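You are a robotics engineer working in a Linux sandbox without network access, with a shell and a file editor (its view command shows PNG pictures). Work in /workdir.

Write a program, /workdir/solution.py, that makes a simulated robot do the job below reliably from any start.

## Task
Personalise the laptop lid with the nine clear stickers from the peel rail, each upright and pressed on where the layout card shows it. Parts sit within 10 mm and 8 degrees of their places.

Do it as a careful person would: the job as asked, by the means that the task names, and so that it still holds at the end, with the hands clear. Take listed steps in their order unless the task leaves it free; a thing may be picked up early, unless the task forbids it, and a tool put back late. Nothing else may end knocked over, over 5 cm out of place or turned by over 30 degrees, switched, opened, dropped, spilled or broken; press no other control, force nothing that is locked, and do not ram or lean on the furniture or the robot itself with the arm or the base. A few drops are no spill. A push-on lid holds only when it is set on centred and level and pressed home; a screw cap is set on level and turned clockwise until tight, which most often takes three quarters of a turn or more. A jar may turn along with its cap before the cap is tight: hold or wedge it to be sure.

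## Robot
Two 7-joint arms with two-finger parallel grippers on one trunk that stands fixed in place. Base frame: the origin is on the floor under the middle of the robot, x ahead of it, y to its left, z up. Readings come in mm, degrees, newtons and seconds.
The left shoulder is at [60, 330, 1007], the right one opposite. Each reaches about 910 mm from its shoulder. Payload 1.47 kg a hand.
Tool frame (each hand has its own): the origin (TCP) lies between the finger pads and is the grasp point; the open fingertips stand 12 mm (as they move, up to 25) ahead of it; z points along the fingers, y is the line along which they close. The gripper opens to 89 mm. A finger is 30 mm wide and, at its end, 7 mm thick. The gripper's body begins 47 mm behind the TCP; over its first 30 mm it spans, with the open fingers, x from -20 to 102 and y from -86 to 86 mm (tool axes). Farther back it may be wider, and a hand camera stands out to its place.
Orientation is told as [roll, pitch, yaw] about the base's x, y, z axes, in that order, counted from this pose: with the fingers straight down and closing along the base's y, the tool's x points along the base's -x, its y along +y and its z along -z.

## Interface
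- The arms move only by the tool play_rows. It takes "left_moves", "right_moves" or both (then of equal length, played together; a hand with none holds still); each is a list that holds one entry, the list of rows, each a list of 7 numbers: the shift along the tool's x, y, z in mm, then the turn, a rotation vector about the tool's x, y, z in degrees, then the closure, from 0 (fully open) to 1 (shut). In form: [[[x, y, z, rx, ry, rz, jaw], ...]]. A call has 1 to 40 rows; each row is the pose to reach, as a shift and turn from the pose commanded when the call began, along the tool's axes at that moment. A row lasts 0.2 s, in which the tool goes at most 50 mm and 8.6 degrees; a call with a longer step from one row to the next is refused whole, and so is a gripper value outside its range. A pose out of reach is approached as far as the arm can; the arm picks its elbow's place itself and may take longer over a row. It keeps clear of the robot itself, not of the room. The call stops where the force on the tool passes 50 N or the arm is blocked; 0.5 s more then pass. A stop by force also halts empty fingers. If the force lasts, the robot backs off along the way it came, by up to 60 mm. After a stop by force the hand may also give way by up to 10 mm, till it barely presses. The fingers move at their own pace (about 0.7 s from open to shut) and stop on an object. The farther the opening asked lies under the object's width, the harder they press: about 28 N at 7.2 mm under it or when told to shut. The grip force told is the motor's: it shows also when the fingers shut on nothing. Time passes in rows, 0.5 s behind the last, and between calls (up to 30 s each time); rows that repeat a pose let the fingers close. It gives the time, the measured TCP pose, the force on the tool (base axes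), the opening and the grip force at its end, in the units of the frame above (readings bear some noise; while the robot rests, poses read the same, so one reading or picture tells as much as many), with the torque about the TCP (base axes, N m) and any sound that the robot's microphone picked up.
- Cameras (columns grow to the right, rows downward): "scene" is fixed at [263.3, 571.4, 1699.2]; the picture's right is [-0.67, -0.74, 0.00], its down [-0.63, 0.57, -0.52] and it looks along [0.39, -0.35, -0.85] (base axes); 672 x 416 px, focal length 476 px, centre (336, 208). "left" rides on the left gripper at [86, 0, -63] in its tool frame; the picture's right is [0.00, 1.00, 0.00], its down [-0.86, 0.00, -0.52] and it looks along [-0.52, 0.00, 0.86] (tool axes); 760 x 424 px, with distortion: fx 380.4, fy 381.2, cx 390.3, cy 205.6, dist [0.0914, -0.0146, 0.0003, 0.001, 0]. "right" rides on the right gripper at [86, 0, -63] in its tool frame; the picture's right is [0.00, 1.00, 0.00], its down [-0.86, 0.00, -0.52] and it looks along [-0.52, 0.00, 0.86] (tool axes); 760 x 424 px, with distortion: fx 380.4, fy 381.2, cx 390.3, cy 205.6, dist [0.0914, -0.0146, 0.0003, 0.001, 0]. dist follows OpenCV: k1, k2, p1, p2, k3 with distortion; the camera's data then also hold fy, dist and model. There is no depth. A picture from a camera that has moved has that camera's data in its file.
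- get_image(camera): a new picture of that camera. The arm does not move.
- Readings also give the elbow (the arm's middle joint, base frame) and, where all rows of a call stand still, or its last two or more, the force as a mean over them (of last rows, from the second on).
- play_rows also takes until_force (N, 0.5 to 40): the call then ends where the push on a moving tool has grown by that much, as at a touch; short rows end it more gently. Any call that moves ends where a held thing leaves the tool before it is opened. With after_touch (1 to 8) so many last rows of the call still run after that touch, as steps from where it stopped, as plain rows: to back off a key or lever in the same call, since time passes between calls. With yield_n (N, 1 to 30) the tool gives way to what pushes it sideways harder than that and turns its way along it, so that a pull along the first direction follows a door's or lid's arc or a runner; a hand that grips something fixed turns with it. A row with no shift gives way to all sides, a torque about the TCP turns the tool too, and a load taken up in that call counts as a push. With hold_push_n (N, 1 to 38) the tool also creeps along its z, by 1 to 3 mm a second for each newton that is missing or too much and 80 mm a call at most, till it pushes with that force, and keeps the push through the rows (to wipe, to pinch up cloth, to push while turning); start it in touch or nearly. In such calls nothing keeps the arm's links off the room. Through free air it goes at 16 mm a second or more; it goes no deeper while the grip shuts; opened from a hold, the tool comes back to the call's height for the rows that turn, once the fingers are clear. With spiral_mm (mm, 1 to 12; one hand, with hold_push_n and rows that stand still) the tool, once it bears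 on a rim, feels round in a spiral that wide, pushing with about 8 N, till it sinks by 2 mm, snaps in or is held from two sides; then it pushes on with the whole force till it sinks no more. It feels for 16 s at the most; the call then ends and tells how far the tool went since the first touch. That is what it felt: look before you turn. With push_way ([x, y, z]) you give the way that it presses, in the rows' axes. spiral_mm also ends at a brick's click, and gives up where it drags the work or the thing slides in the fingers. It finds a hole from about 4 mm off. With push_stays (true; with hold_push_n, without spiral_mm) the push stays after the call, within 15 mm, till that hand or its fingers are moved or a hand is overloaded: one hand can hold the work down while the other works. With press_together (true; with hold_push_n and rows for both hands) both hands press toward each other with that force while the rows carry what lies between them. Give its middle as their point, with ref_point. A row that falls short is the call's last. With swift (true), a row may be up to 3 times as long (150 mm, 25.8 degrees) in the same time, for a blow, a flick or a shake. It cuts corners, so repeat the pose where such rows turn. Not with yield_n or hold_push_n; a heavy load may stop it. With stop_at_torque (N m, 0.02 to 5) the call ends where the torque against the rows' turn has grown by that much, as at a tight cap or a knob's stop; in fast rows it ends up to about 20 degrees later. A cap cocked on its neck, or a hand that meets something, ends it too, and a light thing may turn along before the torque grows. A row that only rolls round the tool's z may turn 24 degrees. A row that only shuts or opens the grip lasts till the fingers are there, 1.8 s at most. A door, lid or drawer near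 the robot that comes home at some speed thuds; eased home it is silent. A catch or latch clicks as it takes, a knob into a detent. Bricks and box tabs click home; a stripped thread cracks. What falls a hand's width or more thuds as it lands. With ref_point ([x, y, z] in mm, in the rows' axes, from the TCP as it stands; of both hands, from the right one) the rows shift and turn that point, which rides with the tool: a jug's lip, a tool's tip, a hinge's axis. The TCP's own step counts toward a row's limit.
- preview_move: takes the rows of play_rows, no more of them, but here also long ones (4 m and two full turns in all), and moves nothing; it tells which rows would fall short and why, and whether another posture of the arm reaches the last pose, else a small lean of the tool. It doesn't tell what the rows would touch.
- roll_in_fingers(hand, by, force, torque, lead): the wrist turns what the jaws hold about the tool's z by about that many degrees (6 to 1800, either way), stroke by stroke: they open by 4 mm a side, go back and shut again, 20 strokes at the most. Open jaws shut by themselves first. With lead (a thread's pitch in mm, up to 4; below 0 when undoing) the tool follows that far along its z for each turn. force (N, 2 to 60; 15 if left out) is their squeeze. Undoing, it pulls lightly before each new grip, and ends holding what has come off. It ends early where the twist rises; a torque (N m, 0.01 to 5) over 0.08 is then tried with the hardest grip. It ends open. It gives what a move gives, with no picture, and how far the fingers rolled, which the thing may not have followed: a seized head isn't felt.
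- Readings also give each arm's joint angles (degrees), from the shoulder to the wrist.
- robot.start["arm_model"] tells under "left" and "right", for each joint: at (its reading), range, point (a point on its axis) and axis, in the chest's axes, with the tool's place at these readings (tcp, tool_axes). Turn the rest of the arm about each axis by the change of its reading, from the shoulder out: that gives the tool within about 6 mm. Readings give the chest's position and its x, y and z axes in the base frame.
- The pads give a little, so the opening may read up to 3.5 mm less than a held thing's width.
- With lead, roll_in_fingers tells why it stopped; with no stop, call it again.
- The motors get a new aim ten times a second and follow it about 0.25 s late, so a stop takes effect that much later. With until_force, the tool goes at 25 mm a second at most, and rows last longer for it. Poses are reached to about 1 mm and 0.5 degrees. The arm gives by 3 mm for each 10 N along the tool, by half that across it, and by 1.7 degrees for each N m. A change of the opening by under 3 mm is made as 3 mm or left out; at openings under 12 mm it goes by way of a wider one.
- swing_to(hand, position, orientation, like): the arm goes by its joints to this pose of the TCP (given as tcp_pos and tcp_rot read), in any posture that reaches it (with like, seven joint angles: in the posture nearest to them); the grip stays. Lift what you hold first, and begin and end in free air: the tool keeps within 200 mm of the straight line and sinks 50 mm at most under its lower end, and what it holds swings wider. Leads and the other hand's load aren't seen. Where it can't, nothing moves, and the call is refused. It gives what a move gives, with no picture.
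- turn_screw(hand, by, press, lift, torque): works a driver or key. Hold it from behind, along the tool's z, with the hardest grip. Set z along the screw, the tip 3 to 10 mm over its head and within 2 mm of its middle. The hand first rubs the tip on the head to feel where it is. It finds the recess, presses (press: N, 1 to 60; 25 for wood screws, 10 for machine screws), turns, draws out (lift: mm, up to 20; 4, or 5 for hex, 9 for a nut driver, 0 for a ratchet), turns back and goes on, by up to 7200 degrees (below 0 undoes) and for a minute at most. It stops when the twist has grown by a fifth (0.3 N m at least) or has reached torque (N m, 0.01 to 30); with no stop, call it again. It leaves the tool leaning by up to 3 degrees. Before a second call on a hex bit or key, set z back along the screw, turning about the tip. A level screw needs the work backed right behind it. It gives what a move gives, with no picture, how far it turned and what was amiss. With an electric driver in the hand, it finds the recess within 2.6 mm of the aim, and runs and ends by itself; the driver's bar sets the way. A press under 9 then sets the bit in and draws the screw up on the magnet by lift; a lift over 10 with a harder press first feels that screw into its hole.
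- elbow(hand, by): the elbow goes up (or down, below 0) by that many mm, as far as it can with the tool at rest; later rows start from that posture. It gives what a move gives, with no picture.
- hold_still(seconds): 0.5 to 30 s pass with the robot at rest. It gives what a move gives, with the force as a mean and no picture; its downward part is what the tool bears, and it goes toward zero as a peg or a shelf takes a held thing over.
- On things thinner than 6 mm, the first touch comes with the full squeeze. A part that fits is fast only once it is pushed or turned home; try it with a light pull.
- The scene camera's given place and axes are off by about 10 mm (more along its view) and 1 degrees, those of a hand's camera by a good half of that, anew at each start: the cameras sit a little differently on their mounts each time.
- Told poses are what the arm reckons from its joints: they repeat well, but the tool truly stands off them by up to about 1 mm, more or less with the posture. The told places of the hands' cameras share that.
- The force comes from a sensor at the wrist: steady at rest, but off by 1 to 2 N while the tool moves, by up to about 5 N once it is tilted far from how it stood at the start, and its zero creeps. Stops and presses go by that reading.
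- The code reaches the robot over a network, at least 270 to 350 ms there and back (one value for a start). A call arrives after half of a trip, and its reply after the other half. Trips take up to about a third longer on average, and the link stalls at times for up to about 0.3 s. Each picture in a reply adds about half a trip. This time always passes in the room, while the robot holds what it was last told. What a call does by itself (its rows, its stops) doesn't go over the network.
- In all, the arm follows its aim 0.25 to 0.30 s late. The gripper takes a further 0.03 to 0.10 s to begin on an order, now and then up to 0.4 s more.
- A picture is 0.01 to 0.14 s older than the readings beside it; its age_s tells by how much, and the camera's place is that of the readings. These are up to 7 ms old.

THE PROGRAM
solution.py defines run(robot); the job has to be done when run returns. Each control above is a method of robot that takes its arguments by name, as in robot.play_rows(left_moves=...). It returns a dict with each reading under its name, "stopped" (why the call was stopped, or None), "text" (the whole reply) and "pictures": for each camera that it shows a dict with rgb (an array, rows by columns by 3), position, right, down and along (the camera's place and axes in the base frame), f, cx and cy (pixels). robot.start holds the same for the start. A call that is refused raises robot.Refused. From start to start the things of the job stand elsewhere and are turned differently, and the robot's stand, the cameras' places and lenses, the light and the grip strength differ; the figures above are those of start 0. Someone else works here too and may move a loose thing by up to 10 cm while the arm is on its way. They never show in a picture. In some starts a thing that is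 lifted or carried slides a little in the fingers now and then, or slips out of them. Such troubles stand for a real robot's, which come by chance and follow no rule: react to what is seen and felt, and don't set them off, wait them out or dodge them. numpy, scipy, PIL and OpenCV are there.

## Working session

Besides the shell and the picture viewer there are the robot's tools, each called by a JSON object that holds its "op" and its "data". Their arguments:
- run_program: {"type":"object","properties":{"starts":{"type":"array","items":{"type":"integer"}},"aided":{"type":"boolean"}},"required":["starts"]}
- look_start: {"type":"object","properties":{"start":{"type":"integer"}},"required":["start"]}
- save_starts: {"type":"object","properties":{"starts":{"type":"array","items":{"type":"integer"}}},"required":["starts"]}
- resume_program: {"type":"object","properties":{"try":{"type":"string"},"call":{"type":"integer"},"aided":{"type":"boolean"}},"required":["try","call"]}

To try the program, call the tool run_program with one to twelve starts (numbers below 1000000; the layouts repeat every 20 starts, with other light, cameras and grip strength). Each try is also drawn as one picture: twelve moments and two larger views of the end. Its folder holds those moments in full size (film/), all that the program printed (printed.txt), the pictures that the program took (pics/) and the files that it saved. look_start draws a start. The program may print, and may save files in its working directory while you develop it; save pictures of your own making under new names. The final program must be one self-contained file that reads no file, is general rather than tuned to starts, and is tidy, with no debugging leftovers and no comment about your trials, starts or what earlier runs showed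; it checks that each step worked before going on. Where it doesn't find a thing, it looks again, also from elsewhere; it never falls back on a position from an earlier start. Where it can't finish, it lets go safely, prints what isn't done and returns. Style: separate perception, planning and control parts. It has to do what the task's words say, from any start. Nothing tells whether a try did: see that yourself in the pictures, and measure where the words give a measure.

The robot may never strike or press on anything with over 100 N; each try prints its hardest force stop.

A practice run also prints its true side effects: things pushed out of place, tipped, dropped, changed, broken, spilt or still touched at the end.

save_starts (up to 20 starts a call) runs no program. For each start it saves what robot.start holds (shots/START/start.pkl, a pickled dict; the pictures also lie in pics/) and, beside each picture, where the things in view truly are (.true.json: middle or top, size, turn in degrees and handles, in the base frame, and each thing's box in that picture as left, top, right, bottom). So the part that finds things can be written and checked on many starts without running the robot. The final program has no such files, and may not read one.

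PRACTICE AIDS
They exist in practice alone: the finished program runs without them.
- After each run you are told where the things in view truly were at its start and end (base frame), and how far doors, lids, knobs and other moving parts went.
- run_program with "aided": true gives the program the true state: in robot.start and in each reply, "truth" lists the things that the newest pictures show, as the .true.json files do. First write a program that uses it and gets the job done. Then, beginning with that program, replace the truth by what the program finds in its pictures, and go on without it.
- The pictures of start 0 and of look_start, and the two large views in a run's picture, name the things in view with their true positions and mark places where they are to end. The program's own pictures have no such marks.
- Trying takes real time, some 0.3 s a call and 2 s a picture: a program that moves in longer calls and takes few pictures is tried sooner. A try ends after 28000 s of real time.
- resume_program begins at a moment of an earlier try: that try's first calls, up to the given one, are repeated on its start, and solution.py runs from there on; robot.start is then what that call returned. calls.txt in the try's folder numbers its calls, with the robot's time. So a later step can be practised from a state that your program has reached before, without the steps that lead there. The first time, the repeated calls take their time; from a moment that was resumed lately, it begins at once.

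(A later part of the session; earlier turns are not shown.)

```bash
cd /workdir/dev; ls -la . src; cat mk2.sh; cat src/10_geometry.py src/20_picture.py
```

```text
.:
total 152
drwxr-xr-x 3 agent agent 4096 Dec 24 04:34 .
drwxr-xr-x 8 agent agent 4096 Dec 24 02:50 ..
-rw-r--r-- 1 agent agent 2908 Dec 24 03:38 d1.py
-rw-r--r-- 1 agent agent  702 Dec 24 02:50 e1.py
-rw-r--r-- 1 agent agent 3140 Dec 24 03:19 e10.py
-rw-r--r-- 1 agent agent 3600 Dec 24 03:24 e11.py
-rw-r--r-- 1 agent agent 2203 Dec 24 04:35 e12.py
-rw-r--r-- 1 agent agent  793 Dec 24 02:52 e2.py
-rw-r--r-- 1 agent agent  862 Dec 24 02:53 e3.py
-rw-r--r-- 1 agent agent  637 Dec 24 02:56 e4.py
-rw-r--r-- 1 agent agent 1498 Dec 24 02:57 e5.py
-rw-r--r-- 1 agent agent 2775 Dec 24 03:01 e6.py
-rw-r--r-- 1 agent agent  903 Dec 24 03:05 e7.py
-rw-r--r-- 1 agent agent 2787 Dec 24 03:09 e8.py
-rw-r--r-- 1 agent agent 3790 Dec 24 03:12 e9.py
-rw-r--r-- 1 agent agent  379 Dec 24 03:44 ev.py
-rw-r--r-- 1 agent agent 1454 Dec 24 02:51 kin.py
-rw-r--r-- 1 agent agent  489 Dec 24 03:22 layouts.py
-rw-r--r-- 1 agent agent 3472 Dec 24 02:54 lib.py
-rwxr-xr-x 1 agent agent   84 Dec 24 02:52 mk.sh
-rwxr-xr-x 1 agent agent   66 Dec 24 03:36 mk2.sh
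-rw-r--r-- 1 agent agent  992 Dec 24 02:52 mont.py
-rw-r--r-- 1 agent agent 1280 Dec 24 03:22 reach.py
-rw-r--r-- 1 agent agent  643 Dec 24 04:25 rp.py
-rw-r--r-- 1 agent agent  740 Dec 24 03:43 show.py
-rw-r--r-- 1 agent agent 2789 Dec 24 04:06 spy.py
drwxr-xr-x 2 agent agent 4096 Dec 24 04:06 src
-rw-r--r-- 1 agent agent  631 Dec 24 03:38 t1.py
-rw-r--r-- 1 agent agent 1304 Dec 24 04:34 t10.py
-rw-r--r-- 1 agent agent  734 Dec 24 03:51 t2.py
-rw-r--r-- 1 agent agent 1353 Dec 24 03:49 t3.py
-rw-r--r-- 1 agent agent  429 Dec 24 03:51 t4.py
-rw-r--r-- 1 agent agent 1023 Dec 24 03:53 t5.py
-rw-r--r-- 1 agent agent  736 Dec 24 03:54 t6.py
-rw-r--r-- 1 agent agent 1961 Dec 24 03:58 t7.py
-rw-r--r-- 1 agent agent  481 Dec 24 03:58 t8.py
-rw-r--r-- 1 agent agent  992 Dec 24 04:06 t9.py
-rw-r--r-- 1 agent agent  672 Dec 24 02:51 vis.py

src:
total 60
drwxr-xr-x 2 agent agent  4096 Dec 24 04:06 .
drwxr-xr-x 3 agent agent  4096 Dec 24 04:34 ..
-rw-r--r-- 1 agent agent  7003 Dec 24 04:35 10_geometry.py
-rw-r--r-- 1 agent agent  4054 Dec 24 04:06 20_picture.py
-rw-r--r-- 1 agent agent  3756 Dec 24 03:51 25_features.py
-rw-r--r-- 1 agent agent 10054 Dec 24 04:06 30_card.py
-rw-r--r-- 1 agent agent  3845 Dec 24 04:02 35_rail.py
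-rw-r--r-- 1 agent agent  6283 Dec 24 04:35 40_plan.py
-rw-r--r-- 1 agent agent  4031 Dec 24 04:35 50_control.py
-rw-r--r-- 1 agent agent  7809 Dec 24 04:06 60_task.py
#!/bin/bash
cat /workdir/dev/src/*.py "$@" > /workdir/solution.py
import itertools
from dataclasses import dataclass

import cv2
import numpy as np
from scipy.ndimage import maximum_filter1d
from scipy.optimize import least_squares, linear_sum_assignment
from scipy.spatial.transform import Rotation

# ----------------------------------------------------------------------------
# Dimensions and geometry (mm, degrees, newtons; base frame unless stated)
# ----------------------------------------------------------------------------

UP = np.array([0.0, 0.0, 1.0])
FINGERS_DOWN = np.diag([-1.0, 1.0, -1.0])       # tool axes at roll = pitch = yaw = 0
FINGERTIP = 24.2                                # from the TCP to the nearly shut tips
FINGER_THICKNESS = 7.0
FULL_OPENING = 89.0
CAMERA_SEAT = np.array([86.0, 0.0, -63.0])      # hand camera, tool frame
CAMERA_CLEAR_RAY = np.array([-0.40, 0.0, 0.917])

STICKER_LENGTH = 52.0
STICKER_WIDTH = 38.0
TAB = STICKER_LENGTH / 3                        # the end part that folds up in the fingers
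GRIP_DEPTH = 14.0
WORK_HEIGHT = 790.0                             # rough level of lid and rail, for the first search
CARD_FACING = np.array([-0.88, 0.0, 0.475])     # rough normal of a card that leans back and faces the robot


class Trouble(Exception):
    """A step did not work out."""


def turn(axis, degrees):
    return Rotation.from_euler(axis, degrees, degrees=True).as_matrix()


def heading_vector(heading):
    return turn("z", heading)[:, 0]


def heading_of(vector):
    return float(np.degrees(np.arctan2(vector[1], vector[0])))


def wrapped(degrees):
    return (degrees + 180.0) % 360.0 - 180.0


def hand_axes(heading, dip, spin):
    """Fingers point along `heading`, `dip` below level.

    `spin` puts the camera behind (0), to the right (90), ahead (180) or to the left (-90).
    """
    return turn("z", heading) @ turn("y", dip - 90) @ turn("z", spin) @ FINGERS_DOWN


@dataclass
class Pose:
    position: np.ndarray
    axes: np.ndarray

    def shifted(self, shift):
        return Pose(self.position + shift, self.axes)

    def turn_to(self, other):
        """Rotation vector to the other pose, in this pose's axes."""
        return Rotation.from_matrix(self.axes.T @ other.axes).as_rotvec(degrees=True)

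    def is_near(self, other, mm, degrees):
        return (np.linalg.norm(other.position - self.position) < mm
                and np.linalg.norm(self.turn_to(other)) < degrees)


@dataclass
class Spot:
    """A place on a level surface, with the heading that is 'up' for what lies there."""
    position: np.ndarray
    heading: float

    def point(self, ahead, left):
        return self.position + turn("z", self.heading) @ [ahead, left, 0.0]

    def moved(self, ahead, left, degrees=0.0):
        return Spot(self.point(ahead, left), wrapped(self.heading + degrees))

    def offset_of(self, other):
        """(ahead, left, degrees) that lead from this spot to the other."""
        ahead, left, _ = turn("z", -self.heading) @ (other.position - self.position)
        return np.array([ahead, left, wrapped(other.heading - self.heading)])

    def is_near(self, other, mm, degrees):
        offset = self.offset_of(other)
        return np.hypot(*offset[:2]) < mm and abs(offset[2]) < degrees


class Kinematics:
    """The joints of one arm, from the model that the robot tells."""

    def __init__(self, start, side):
        model = start["arm_model"][side]
        chest, origin = np.array(start["chest axes"]).T, np.array(start["chest position"])
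        self.rest = np.array(model["at"], float)
        self.limits = np.array(model["range"], float)
        self.limits[5, 0] = 0.0         # the wrist bends one way only, so that no move has to flip it
        self.points = np.array(model["point"]) @ chest.T + origin
        axes = np.array(model["axis"]) @ chest.T
        self.axes = axes / np.linalg.norm(axes, axis=1, keepdims=True)
        tool_axes = Rotation.from_matrix(chest @ np.array(model["tool_axes"]).T).as_matrix()
        self.tool = Pose(chest @ model["tcp"] + origin, tool_axes)

    def forward(self, joints):
        """The tool's pose and the Jacobian (turns weighted as a 300 mm lever)."""
        turns = Rotation.from_rotvec(self.axes * (joints - self.rest)[:, None], degrees=True).as_matrix()
        rotation, shift = np.eye(3), np.zeros(3)
        points, axes = np.empty((7, 3)), np.empty((7, 3))
        for i in range(7):
            points[i], axes[i] = rotation @ self.points[i] + shift, rotation @ self.axes[i]
            rotation = rotation @ turns[i]
            shift = points[i] - rotation @ self.points[i]
        pose = Pose(rotation @ self.tool.position + shift, rotation @ self.tool.axes)
        return pose, np.vstack([np.cross(axes, pose.position - points).T, 300 * axes.T])

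    def solve(self, goal, seed):
        joints = np.array(seed, float)
        for _ in range(40):
            pose, jacobian = self.forward(joints)
            error = np.r_[goal.position - pose.position, 300 * cv2.Rodrigues(goal.axes @ pose.axes.T)[0].ravel()]
            if np.abs(error).max() < 0.5:
                return joints
            step = np.degrees(jacobian.T @ np.linalg.solve(jacobian @ jacobian.T + 100 * np.eye(6), error))
            joints = np.clip(joints + step * min(1, 30 / np.abs(step).max()), *(self.limits + [6, -6]).T)
        return None

    def strain(self, joints):
        """Low for postures far from the joints' ends and from singularities, with the elbow up."""
        room = np.minimum(joints - self.limits[:, 0], self.limits[:, 1] - joints)
        dexterity = np.linalg.svd(self.forward(joints)[1], compute_uv=False)[-1]
        return np.sum((15 / room) ** 2) + (60 / dexterity) ** 2 + (joints[2] / 50) ** 2

    def posture(self, poses, current=None):
        """Easiest joint angles at the first pose from which the others follow, or None."""
        base = heading_of(poses[0].position - self.points[1]) * self.axes[0, 2]
        best, lowest = None, np.inf
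        for wrist, roll in itertools.product((-90, 0, 90), (-110, 0, 110)):
            chain = [np.array([base, 10, 0, 110, wrist, 60, roll], float)]
            for pose in poses:
                chain.append(self.solve(pose, chain[-1]))
                if chain[-1] is None:
                    break
            else:
                cost = max(self.strain(joints) for joints in chain[1:])
                if current is not None:
                    cost += np.abs(chain[1] - current).max() / 150
                if cost < lowest:
                    best, lowest = chain[1], cost
        return best

    def way_between(self, joints, other):
        """Poses on a straight way in the joints, raised where it would sag."""
        count = int(np.abs(other - joints).max() / 10) + 2
        poses = [self.forward(joints + share * (other - joints))[0] for share in np.linspace(0, 1, count)]
        floor = min(poses[0].position[2], poses[-1].position[2])
        return [pose.shifted(max(floor - pose.position[2], 0) * UP) for pose in poses[1:]]


# ----------------------------------------------------------------------------
# Perception
# ----------------------------------------------------------------------------

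FAINT_MATCH = 0.45      # likeness to a motif that is worth a closer look
GOOD_MATCH = 0.80       # likeness that counts as the motif


@dataclass
class Sheet:
    """A rectangle on a plane that a picture can be resampled onto, `scale` pixels a mm."""
    centre: np.ndarray
    right: np.ndarray
    up: np.ndarray
    width: float
    height: float
    scale: float

    @classmethod
    def level(cls, spot, width, height, scale):
        ahead = heading_vector(spot.heading)
        return cls(spot.position, np.cross(ahead, UP), ahead, width, height, scale)

    @property
    def normal(self):
        return np.cross(self.right, self.up)

    @property
    def shape(self):
        return round(self.height * self.scale), round(self.width * self.scale)

    def points(self, pixels):
        flat = (np.asarray(pixels, float) - (np.array(self.shape[::-1]) - 1) / 2) / self.scale
        return self.centre + flat[..., :1] * self.right - flat[..., 1:] * self.up

    def grid(self):
        rows, columns = np.indices(self.shape)
        return self.points(np.dstack([columns, rows]))


class Mount:
    """How a hand camera truly sits, against its told place: shift and turn in its own axes."""

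    def __init__(self):
        self.error = np.zeros(6)

    def correct(self, position, axes):
        return (position + axes @ self.error[:3],
                axes @ cv2.Rodrigues(np.radians(self.error[3:]))[0])


class Picture:
    def __init__(self, data, mount):
        self.rgb = np.ascontiguousarray(data["rgb"])
        self.mount = mount
        self.slack = np.zeros(3)        # how far the arm stood off its reckoning
        self.told_position = np.array(data["position"], float)
        self.told_axes = Rotation.from_matrix(
            np.column_stack([data["right"], data["down"], data["along"]])).as_matrix()
        self.lens = np.array([[data["f"], 0, data["cx"]], [0, data.get("fy", data["f"]), data["cy"]], [0, 0, 1]])
        self.distortion = np.array(data.get("dist", np.zeros(5)), float)

    @property
    def camera(self):
        return self.mount.correct(self.told_position + self.slack, self.told_axes)

    def project(self, points):
        """Pixels of points; those far outside the view get pixels outside the picture."""
        position, axes = self.camera
        local = (np.asarray(points, float) - position) @ axes
        depth = np.maximum(local[..., 2], 1e-3)
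        x, y = np.clip(local[..., 0] / depth, -1.3, 1.3), np.clip(local[..., 1] / depth, -1.0, 1.0)
        k1, k2, p1, p2, k3 = self.distortion
        r2 = x * x + y * y
        gain = 1 + r2 * (k1 + r2 * (k2 + r2 * k3))
        bent = np.stack([x * gain + 2 * p1 * x * y + p2 * (r2 + 2 * x * x),
                         y * gain + 2 * p2 * x * y + p1 * (r2 + 2 * y * y)], axis=-1)
        return bent * np.diag(self.lens)[:2] + self.lens[:2, 2]

    def rays(self, pixels):
        flat = cv2.undistortPoints(np.asarray(pixels, float).reshape(-1, 1, 2), self.lens, self.distortion)
        return np.c_[flat[:, 0], np.ones(len(flat))] @ self.camera[1].T

    def hits(self, pixels, origin, normal):
        """Where the pixels' rays meet a plane."""
        position, rays = self.camera[0], self.rays(pixels)
        return position + rays * (((origin - position) @ normal) / (rays @ normal))[:, None]

    def middle(self, height):
        """The point at that height in the middle of what the fingers leave free of the view."""
        return self.hits([self.lens[:2, 2] - [0, 60]], height * UP, UP)[0]

    def resample(self, sheet):
        """The picture as seen on the sheet, and a mask of where it has data."""
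        pixels = self.project(sheet.grid()).astype(np.float32)
        image = cv2.remap(self.rgb, pixels, None, cv2.INTER_CUBIC)
        seen = ((pixels > 1) & (pixels < np.array(self.rgb.shape[1::-1]) - 2)).all(axis=-1)
        return image, seen
```

```bash
cd /workdir/dev; cat src/25_features.py src/30_card.py
```

```text
class Features:
    """Keypoints of an image, for matching it with other views of the same print."""

    def __init__(self, image, mask=None):
        grey = cv2.cvtColor(image, cv2.COLOR_RGB2GRAY)
        grey = (255 * (grey / max(np.percentile(grey, 99), 1)).clip(0, 1) ** 0.7).astype(np.uint8)
        if mask is not None:
            mask = cv2.erode(mask.astype(np.uint8), np.ones((7, 7), np.uint8))
        finder = cv2.SIFT_create(3000, contrastThreshold=0.02, enable_precise_upscale=True)
        keypoints, self.descriptors = finder.detectAndCompute(grey, mask)
        self.pixels = np.array([keypoint.pt for keypoint in keypoints]).reshape(-1, 2)

    def match(self, other, tolerance, perspective=False):
        """Pairs of pixels, here and in the other image, that agree on one mapping."""
        nothing = np.zeros((0, 2)), np.zeros((0, 2))
        if min(len(self.pixels), len(other.pixels)) < 8:
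            return nothing
        nearest = cv2.BFMatcher().knnMatch(self.descriptors, other.descriptors, k=2)
        clear = {tuple(other.pixels[a.trainIdx]): a.queryIdx for a, b in nearest if a.distance < 0.85 * b.distance}
        if len(clear) < 8:
            return nothing
        here, there = self.pixels[list(clear.values())], np.array(list(clear))
        fit = cv2.findHomography if perspective else cv2.estimateAffinePartial2D
        mapping, agree = fit(here, there, method=cv2.RANSAC, ransacReprojThreshold=tolerance, maxIters=10000)
        return nothing if mapping is None else (here[agree.ravel() > 0], there[agree.ravel() > 0])


def common_pixels(pictures, sheet):
    """For each two pictures, the pixels where both show the same points on or near the sheet."""
    features = [Features(*picture.resample(sheet)) for picture in pictures]
    links = []
    for i, j in itertools.combinations(range(len(pictures)), 2):
        here, there = features[i].match(features[j], 0.8 * sheet.scale, perspective=True)
        if len(here) >= 15:
            some = np.linspace(0, len(here) - 1, min(len(here), 50)).astype(int)
            here, there = here[some], there[some]
            links.append((pictures[i], pictures[i].project(sheet.points(here)),
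                          pictures[j], pictures[j].project(sheet.points(there))))
    return links


def disagreement(links, origin, normal):
    """How far apart linked pixels fall on a plane."""
    return np.concatenate([(first.hits(here, origin, normal) - second.hits(there, origin, normal)).ravel()
                           for first, here, second, there in links])


def calibrate(mount, pictures, place):
    """Fit the camera's mount to views of a level print near `place`; gives the print's height."""
    height = place[2]
    for _ in range(2):
        links = common_pixels(pictures, Sheet.level(Spot(np.r_[place[:2], height], 0), 210, 180, 1.6))
        if len(links) < 2 * len(pictures) - 3:
            raise Trouble("too few views of the lid's picture match")

        def residuals(values):
            mount.error = values[:6]
            for picture, slack in zip(pictures, values[7:].reshape(-1, 3)):
                picture.slack = slack
            return np.r_[2 * disagreement(links, values[6] * UP, UP), values[:3] / 8, values[3:6], 2 * values[7:]]

        fit = least_squares(residuals, np.r_[mount.error, height, np.zeros(3 * len(pictures))],
                            loss="soft_l1", max_nfev=30)
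        misfit, height = np.median(np.abs(residuals(fit.x))), fit.x[6]
    print("calib", [len(l[1]) for l in links], round(misfit, 2), np.abs(fit.x[7:]).max().round(2))
    if misfit > 1 or np.abs(fit.x[7:]).max() > 3:
        mount.error = np.zeros(6)
        raise Trouble("the views of the lid's picture disagree")
    return height


def disc(radius):
    return cv2.getStructuringElement(cv2.MORPH_ELLIPSE, (2 * round(radius) + 1,) * 2)


def plain_marks(image, scale):
    """Sticker-sized coloured marks that stand alone on a plain ground; `scale` in pixels a mm.

    Gives their boxes (left, top, right, bottom) and the image divided by its ground.
    """
    smooth = cv2.GaussianBlur(image, (0, 0), 0.7)
    ground = cv2.medianBlur(image, 2 * round(40 * scale) + 1) + np.float32(8)
    ratio = (smooth + np.float32(8)) / ground
    coloured = (np.ptp(ratio, axis=2) > 0.2) & (np.ptp(ground, axis=2) < 0.3 * ground.max(axis=2))
    marked = np.abs(ratio - 1).max(axis=2) > 0.15
    joined = cv2.morphologyEx(coloured.astype(np.uint8), cv2.MORPH_CLOSE, disc(4 * scale))
    count, labels, stats, _ = cv2.connectedComponentsWithStats(joined)
    boxes = []
    for label in range(1, count):
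        size = stats[label, 2:4] / scale
        if not (14 < size.max() < 1.1 * STICKER_LENGTH and size.min() > 3):
            continue
        near = cv2.dilate((labels == label).astype(np.uint8), disc(8 * scale))
        ring = smooth[cv2.dilate(near, disc(4 * scale)) > near] + np.float32(8)
        if (np.abs(ring / np.median(ring, axis=0) - 1).max(axis=1) > 0.15).mean() < 0.2:
            pieces = cv2.connectedComponents((marked & (near > 0)).astype(np.uint8))[1]
            rows, columns = np.nonzero(np.isin(pieces, pieces[(labels == label) & (pieces > 0)]))
            boxes.append([columns.min(), rows.min(), columns.max(), rows.max()])
    return np.array(boxes, float).reshape(-1, 4), (image + np.float32(8)) / ground


def find_card(picture):
    """Rough middle of the layout card: the largest group of marks on a plain ground, or None."""
    boxes, _ = plain_marks(picture.rgb, 0.5)
    if len(boxes) < 5:
        return None
    middles = (boxes[:, :2] + boxes[:, 2:]) / 2
    close = np.linalg.norm(middles[:, None] - middles, axis=2) < 150
    group = middles[close[close.sum(axis=1).argmax()]]
    if len(group) < 5:
        return None
    middle = (group.min(axis=0) + group.max(axis=0)) / 2
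    return picture.hits([middle], (WORK_HEIGHT + 25) * UP, UP)[0]


def chroma(image):
    """Colour without brightness, as a complex number whose angle is the hue."""
    red, green, blue = np.moveaxis(image.astype(np.float32), -1, 0)
    return (red - (green + blue) / 2) + 0.866j * (green - blue)


class Motif:
    """What is printed on one sticker, as the card shows it, and where it belongs on the lid."""
    SCALE = 2.0

    def __init__(self, number, patch, white, place):
        self.number, self.white, self.place = number, white, place
        colours = chroma(patch)
        total = (colours * np.abs(colours)).sum()
        self.hue = total / abs(total)
        self.shape = self.ink(colours)

    def __str__(self):
        ahead, left = self.place
        return f"sticker {self.number + 1} (place: {ahead:.0f} mm up, {left:.0f} mm left of the lid's picture)"

    def ink(self, colours):
        aligned = colours * np.conj(self.hue)
        return np.maximum(aligned.real - 1.5 * np.abs(aligned.imag), 0).astype(np.float32)

    def response(self, image, seen, scale, rows=slice(None)):
        """Likeness to the motif (or to some rows of it) for each place in a resampled image."""
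        shape = cv2.resize(self.shape, None, fx=scale / self.SCALE, fy=scale / self.SCALE, interpolation=cv2.INTER_AREA)
        first, last, _ = rows.indices(len(shape))
        window, shape = slice(first, len(image) - len(shape) + last), shape[first:last]
        ink = self.ink(chroma(image[window] / self.white))
        likeness = cv2.matchTemplate(ink, shape, cv2.TM_CCOEFF_NORMED)
        strength = cv2.matchTemplate(ink, shape / shape.sum(), cv2.TM_CCORR)
        in_view = cv2.matchTemplate(seen[window].astype(np.float32), shape / shape.sum(), cv2.TM_CCORR) > 0.99
        return likeness * np.minimum(strength / 15, 1) * in_view


def peak_of(response):
    """Height and sub-pixel place (from the middle; right, down) of the highest point."""
    row, column = np.unravel_index(response.argmax(), response.shape)
    place = np.array([column, row], float)
    for axis, (line, at) in enumerate(((response[row], column), (response[:, column], row))):
        if 0 < at < len(line) - 1:
            place[axis] += (line[at + 1] - line[at - 1]) / (2 * (2 * line[at] - line[at - 1] - line[at + 1]) + 1e-9)
    return float(response[row, column]), place - (np.array(response.shape[::-1]) - 1) / 2


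def match_motif(picture, motif, spot, reach, turns=(0,), rows=slice(None)):
    """Best likeness to the motif within `reach` of a spot, and the spot where it is found."""
    best = (-1.0, spot)
    for degrees in turns:
        turned = spot.moved(0, 0, degrees)
        sheet = Sheet.level(turned, STICKER_WIDTH + 2 * reach, STICKER_LENGTH + 2 * reach, Motif.SCALE)
        score, (right, down) = peak_of(motif.response(*picture.resample(sheet), Motif.SCALE, rows))
        if score > best[0]:
            best = score, turned.moved(-down / Motif.SCALE, -right / Motif.SCALE)
    return best


def upright_sheet(centre, normal, width, height, scale):
    """A sheet on a standing plane whose normal points to the viewer."""
    right = np.cross(UP, normal) / np.linalg.norm(np.cross(UP, normal))
    return Sheet(centre, right, np.cross(normal, right), width, height, scale)


def fit_card(pictures, rough_middle):
    """The card's plane, from views of it."""
    centre, normal = rough_middle, CARD_FACING
    for _ in range(2):
        sheet = upright_sheet(centre, normal, 260, 170, 2.0)
        links = common_pixels(pictures, sheet)
        if not links:
            raise Trouble("the views of the layout card do not match")

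        def plane(values):
            tilted = normal + values[1] * sheet.right + values[2] * sheet.up
            return centre + values[0] * normal, tilted / np.linalg.norm(tilted)

        fit = least_squares(lambda values: disagreement(links, *plane(values)), np.zeros(3), loss="soft_l1")
        origin, normal = plane(fit.x)
        centre = links[0][0].hits(links[0][1], origin, normal).mean(axis=0)
    return upright_sheet(centre, normal, 260, 170, 2.0)


def find_print(card_picture, card, picture):
    """Rough middle of the print that is already on the lid and that the card shows too, or None."""
    sheet = Sheet.level(Spot(picture.middle(WORK_HEIGHT), 0), 800, 700, 1.0)
    image, seen = picture.resample(sheet)
    off_card = (sheet.grid() - card.centre)[..., 0] < -80
    _, there = Features(*card_picture.resample(card)).match(Features(image, seen & off_card), 4)
    if len(there) < 10 or np.ptp(there, axis=0).min() < 40:
        return None
    return sheet.points((there.min(axis=0) + there.max(axis=0)) / 2)


def similarity(source, target):
    """Least-squares turn and scale (as a complex factor) and the two means, for pixel pairs."""
    source, target = source @ [1, 1j], target @ [1, 1j]
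    a, b = source - source.mean(), target - target.mean()
    return (b * a.conj()).sum() / (a * a.conj()).sum().real, source.mean(), target.mean()


class Lid:
    """The laptop lid, known by the print on it; `spot` is the print's middle, headed as on the card."""

    def __init__(self, top_view, middle, card_picture, card):
        sheet = Sheet.level(Spot(middle, 0), 240, 240, 1.4)
        on_card, on_lid = Features(*card_picture.resample(card)).match(Features(*top_view.resample(sheet)), 2)
        if len(on_card) < 20:
            raise Trouble("the card's picture does not match the lid")
        factor, card_mean, lid_mean = similarity(on_card, on_lid)
        self.spot = Spot(sheet.points([lid_mean.real, lid_mean.imag]), -np.degrees(np.angle(factor)))
        shrink = sheet.scale / (abs(factor) * card.scale)
        self.on_card = Sheet(card.points([card_mean.real, card_mean.imag]), shrink * card.right, shrink * card.up,
                             400, 300, Motif.SCALE)
        self.sheet = Sheet.level(self.spot, 180, 140, 1.6)
        self.features = Features(*top_view.resample(self.sheet))

    def locate(self, picture, reach):
        """Where a picture shows the lid's spot, within about `reach` of the last one; or None."""
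        sheet = Sheet.level(self.spot, self.sheet.width + 2 * reach, self.sheet.height + 2 * reach, self.sheet.scale)
        known, found = self.features.match(Features(*picture.resample(sheet)), 2.5)
        if len(known) < 15:
            return None
        factor, known_mean, found_mean = similarity(known, found)
        if abs(abs(factor) - 1) > 0.04:
            return None
        middle = found_mean + factor / abs(factor) * ((np.array(self.sheet.shape[::-1]) - 1) / 2 @ [1, 1j] - known_mean)
        return Spot(sheet.points([middle.real, middle.imag]), wrapped(self.spot.heading - np.degrees(np.angle(factor))))

    def is_under(self, points):
        """Whether points lie over the lid, taken with a margin."""
        local = (points - self.spot.position) @ turn("z", self.spot.heading)
        return (np.abs(local[..., :2]) < [140, 180]).all(axis=-1)

    def place_of(self, motif):
        return self.spot.moved(*motif.place)


def read_layout(card_picture, lid):
    """The motifs that the card shows around the lid's print."""
    image, seen = card_picture.resample(lid.on_card)
    boxes, ratio = plain_marks(image, Motif.SCALE)
    size = round(STICKER_WIDTH * Motif.SCALE), round(STICKER_LENGTH * Motif.SCALE)
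    motifs = []
    for box in boxes:
        middle = (box[:2] + box[2:]) / 2
        if seen[int(box[1]):int(box[3]), int(box[0]):int(box[2])].all():
            patch = cv2.getRectSubPix(image, size, tuple(middle))
            border = np.concatenate([patch[:6].reshape(-1, 3), patch[-6:].reshape(-1, 3)])
            white = (np.median(border, axis=0) / np.median(border, axis=0).mean()).astype(np.float32)
            right, down = (middle - (np.array(lid.on_card.shape[::-1]) - 1) / 2) / Motif.SCALE
            motifs.append(Motif(len(motifs), patch / white, white, (-down, -right)))
    return motifs
```

```bash
cd /workdir/dev; cat src/35_rail.py src/40_plan.py
```

```text
def find_row(picture, motifs, lid):
    """Rough spots of the motifs on the rail: in the straight row along which they match best."""
    best_total, best = -1.0, {}
    for heading in range(-50, 51, 5):
        sheet = Sheet.level(Spot(picture.middle(WORK_HEIGHT), heading), 800, 600, 0.8)
        image, seen = picture.resample(sheet)
        seen &= ~lid.is_under(sheet.grid())
        responses = np.array([motif.response(image, seen, sheet.scale) for motif in motifs])
        totals = maximum_filter1d(responses.max(axis=2), 17, axis=1).sum(axis=0)
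        if totals.max() > best_total:
            best_total, best = totals.max(), {}
            row = int(np.flatnonzero(totals == best_total).mean())
            responses[:, np.abs(np.arange(responses.shape[1]) - row) > 9] = 0
            for motif, response in zip(motifs, responses):
                score, offset = peak_of(response)
                if score > FAINT_MATCH:
                    best[motif] = Spot(sheet.points(offset + (np.array(sheet.shape[::-1]) - 1) / 2), heading)
    return best


def identify(pictures, motifs, line):
    """Spots of the motifs in close views of the row through `line`, each on a sticker of its own."""
    sheet = Sheet.level(line, 900, STICKER_LENGTH + 70, 1.5)
    views = [picture.resample(sheet) for picture in pictures]
    responses = np.array([np.max([motif.response(*view, sheet.scale) for view in views], axis=0) for motif in motifs])
    profiles = responses.max(axis=1)
    best, span = profiles.max(axis=0), round(STICKER_WIDTH * sheet.scale)
    columns = np.flatnonzero((best == maximum_filter1d(best, 2 * span - 1)) & (best > GOOD_MATCH))
    scores = maximum_filter1d(profiles, span // 2, axis=1)[:, columns]
    spots = {}
    for index, slot in zip(*linear_sum_assignment(scores, maximize=True)):
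        if scores[index, slot] > GOOD_MATCH:
            near = np.abs(np.arange(len(best)) - columns[slot]) < span / 2
            right, down = peak_of(responses[index] * near)[1] / sheet.scale
            spots[motifs[index]] = line.moved(-down, -right)
    return spots


def row_level(pictures, motifs, line):
    """The stickers' height, from the parallax between the views."""
    sightings = [(picture, identify([picture], motifs, line)) for picture in pictures]
    links = [(first, [first.project(here[motif].position)], second, [second.project(there[motif].position)])
             for (first, here), (second, there) in itertools.combinations(sightings, 2)
             for motif in here if motif in there]
    if not links:
        raise Trouble("no sticker on the rail was recognised in two views")
    fit = least_squares(lambda height: disagreement(links, height * UP, UP), line.position[2:], loss="cauchy")
    if np.median(np.abs(fit.fun)) > 2:
        raise Trouble("the views of the rail disagree")
    return fit.x[0]


def row_turn(pictures, spots):
    """The turn from their spots' heading at which the motifs match best together."""
    turns = np.arange(-9, 10, 1.5)
    scores = [sum(max(match_motif(picture, motif, spot, 4, [degrees])[0] for picture in pictures)
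                  for motif, spot in spots.items()) for degrees in turns]
    return 1.5 * peak_of(np.array([scores]))[1][0]


def measure_row(pictures, motifs, line):
    """Spots of those stickers that close views show in the row through `line`."""
    for _ in range(2):
        line = Spot(np.r_[line.position[:2], row_level(pictures, motifs, line)], line.heading)
        spots = identify(pictures, motifs, line)
        if not spots:
            raise Trouble("no sticker on the rail was recognised")
        line = Spot(np.mean([spot.position for spot in spots.values()], axis=0),
                    line.heading + row_turn(pictures, spots))
    return {motif: Spot(spot.position, line.heading) for motif, spot in spots.items()}


# ----------------------------------------------------------------------------
# Planning
# ----------------------------------------------------------------------------

PICK_DIP = 30.0
LAY_DIPS = (90, 86, 95, 82, 78, 72, 66)
RIGHT_ARM_REST = Pose(np.array([300.0, -600.0, 1080.0]), hand_axes(-85, 90, 0))
MEETING_PLACE = np.array([430.0, 0.0, 1020.0])

# First looks over the table: point looked at, distance, heading of the hand.
CARD_SEARCH = (([740, 310], 520, 0), ([740, 450], 560, 15), ([760, 80], 560, -10), ([720, -200], 560, -30))
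RAIL_SEARCH = (([610, -130], 450, -20), ([640, -230], 540, -30), ([520, -80], 540, -20), ([650, 150], 560, 0))

# Views of the print on the lid: distance, dip, spin, how far off the middle of the picture.
LID_VIEWS = ((300, 80, 25, 0.0), (250, 75, 90, 0.4), (170, 85, 90, -0.5),
             (260, 62, 180, 0.0), (180, 65, 180, 0.4), (210, 75, 250, 0.5))


def view_of(target, distance, axes, aside=0.0):
    """The pose from which the hand's camera sees the target past the fingers."""
    return Pose(target - axes @ (CAMERA_SEAT + distance * (CAMERA_CLEAR_RAY + [0, aside, 0])), axes)


def views_of(target, distance, heading, dip, spin, aside=0.0):
    """That pose and stand-ins for it, for the case that it is out of reach."""
    return [view_of(target, distance + lean * 2, hand_axes(heading, dip - lean, spin + more), aside)
            for lean in (0, 10, 20, 30) for more in (0, 12, 25)]


def rail_views(line, left_end, right_end):
    """Choices of poses for close views of a row that reaches so far to the left and right of `line`."""
    middle, quarter = (left_end + right_end) / 2, (left_end - right_end) / 4
    return [views_of(line.point(0, middle + quarter), 250, line.heading, 90, 10),
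            views_of(line.point(0, middle - quarter), 270, line.heading - 25, 85, 25),
            views_of(line.point(0, middle - 1.5 * quarter), 300, line.heading - 60, 65, 25)]


def fold_of(sticker):
    """Where the tab at the near end of a sticker folds up."""
    return sticker.moved(TAB - STICKER_LENGTH / 2, 0)


def pinch_pose(fold, dip, spin):
    """The hand's pose when it holds the tab that rises from this fold."""
    axes = hand_axes(fold.heading, dip, spin)
    return Pose(fold.position - axes[:, 2] * (TAB - GRIP_DEPTH + FINGERTIP), axes)


class Peel:
    """The way to pinch the end of a sticker that overhangs the rail, and to peel it off."""

    def __init__(self, sticker, spin):
        self.grip = grip = pinch_pose(fold_of(sticker), PICK_DIP, spin)
        along, ahead = grip.axes[:, 2], heading_vector(sticker.heading)
        self.ready = grip.shifted(35 * UP - 45 * along)
        self.entry = self.ready.shifted(50 * UP)
        self.approach = [grip.shifted(-back * along) for back in (30, 15)] + [grip] * 3
        self.lift = [grip.shifted(up * UP + on * ahead) for up, on in ((5, 0), (15, 3), (40, 10), (80, 10), (115, -10))]
        self.key_poses = [self.entry, grip, self.lift[-1]]


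class HandOver:
    """The hands face each other with the sticker on edge between them, so that it cannot droop."""

    def __init__(self):
        reach = STICKER_LENGTH / 2 - GRIP_DEPTH + FINGERTIP
        giving, taking = hand_axes(90, 5, 180), hand_axes(-90, -5, 180)
        across = giving[:, 2]
        self.give, self.take = Pose(MEETING_PLACE - reach * across, giving), Pose(MEETING_PLACE + reach * across, taking)
        self.give_back, self.take_back = self.give.shifted(-90 * across), self.take.shifted(90 * across)


@dataclass
class Hold:
    """How a sticker sits in the left hand: the hand's spin, and whether it is held by its upper end."""
    spin: float
    by_top: bool

    def lying(self, place):
        """The sticker's spot, headed from the held end to the free end."""
        return place.moved(0, 0, 180 * self.by_top)

    @property
    def free_rows(self):
        """The rows of the motif that the fingers leave in view."""
        half = round(STICKER_LENGTH * Motif.SCALE / 2)
        return slice(half, None) if self.by_top else slice(half)


class LayDown:
    """The way to roll a sticker down from its free end, so that no part of it is dragged over the lid."""

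    def __init__(self, place, hold, dip, lid):
        fold = fold_of(hold.lying(place))
        self.ahead = ahead = heading_vector(fold.heading)
        down = pinch_pose(fold, dip, hold.spin)
        arc = []
        for share in np.linspace(1, 0, 8):
            slopes = np.radians([72 * share, (144 * share + dip) / 3])
            lead = (3 + max(dip - 90, 0)) * share
            arc.append(down.shifted((TAB * (2 - np.cos(slopes).sum()) + lead) * ahead + TAB * np.sin(slopes).sum() * UP))
        self.outlook = view_of(lid.position, 270, down.axes)
        self.hover = down.shifted(90 * UP + 30 * ahead)
        lead_in = UP + (1 + max(dip - 90, 0) / 8) * ahead
        self.roll = [arc[0].shifted(gap * lead_in) for gap in (8, 8, 4)] + arc + [down.shifted(4 * UP)]
        self.key_poses = [self.outlook, self.hover, arc[0], down, down.shifted(-30 * ahead)]

    def rub_down(self, place):
        """Poses of the shut fingertips: the middle of the sticker, then strokes over its whole face."""
        axes, end, side = self.hover.axes, STICKER_LENGTH / 2 - 4, 4
        stops = ((0, 0), (end, 0), (end, side), (-end, side), (-end, -side), (end, -side))
        return [Pose(place.point(*stop) - FINGERTIP * axes[:, 2], axes) for stop in stops]


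def plan_lay_down(kinematics, place, hold, lid):
    """The steepest way to lay the sticker that the arm can reach, or None."""
    ways = (LayDown(place, hold, dip, lid) for dip in LAY_DIPS)
    return next((way for way in ways if kinematics.posture(way.key_poses) is not None), None)


def plan_fetch(left, right, sticker, place, lid):
    """Which arm peels the sticker, with what spin, and how the left hand then holds it."""
    for side, kinematics in (("left", left), ("right", right)):
        for spin in (90, -90):
            hold = Hold(spin, False) if side == "left" else Hold(-spin, True)
            if (kinematics.posture(Peel(sticker, spin).key_poses) is not None
                    and plan_lay_down(left, place, hold, lid) is not None):
                return side, spin, hold
    raise Trouble("neither hand can reach it")
```

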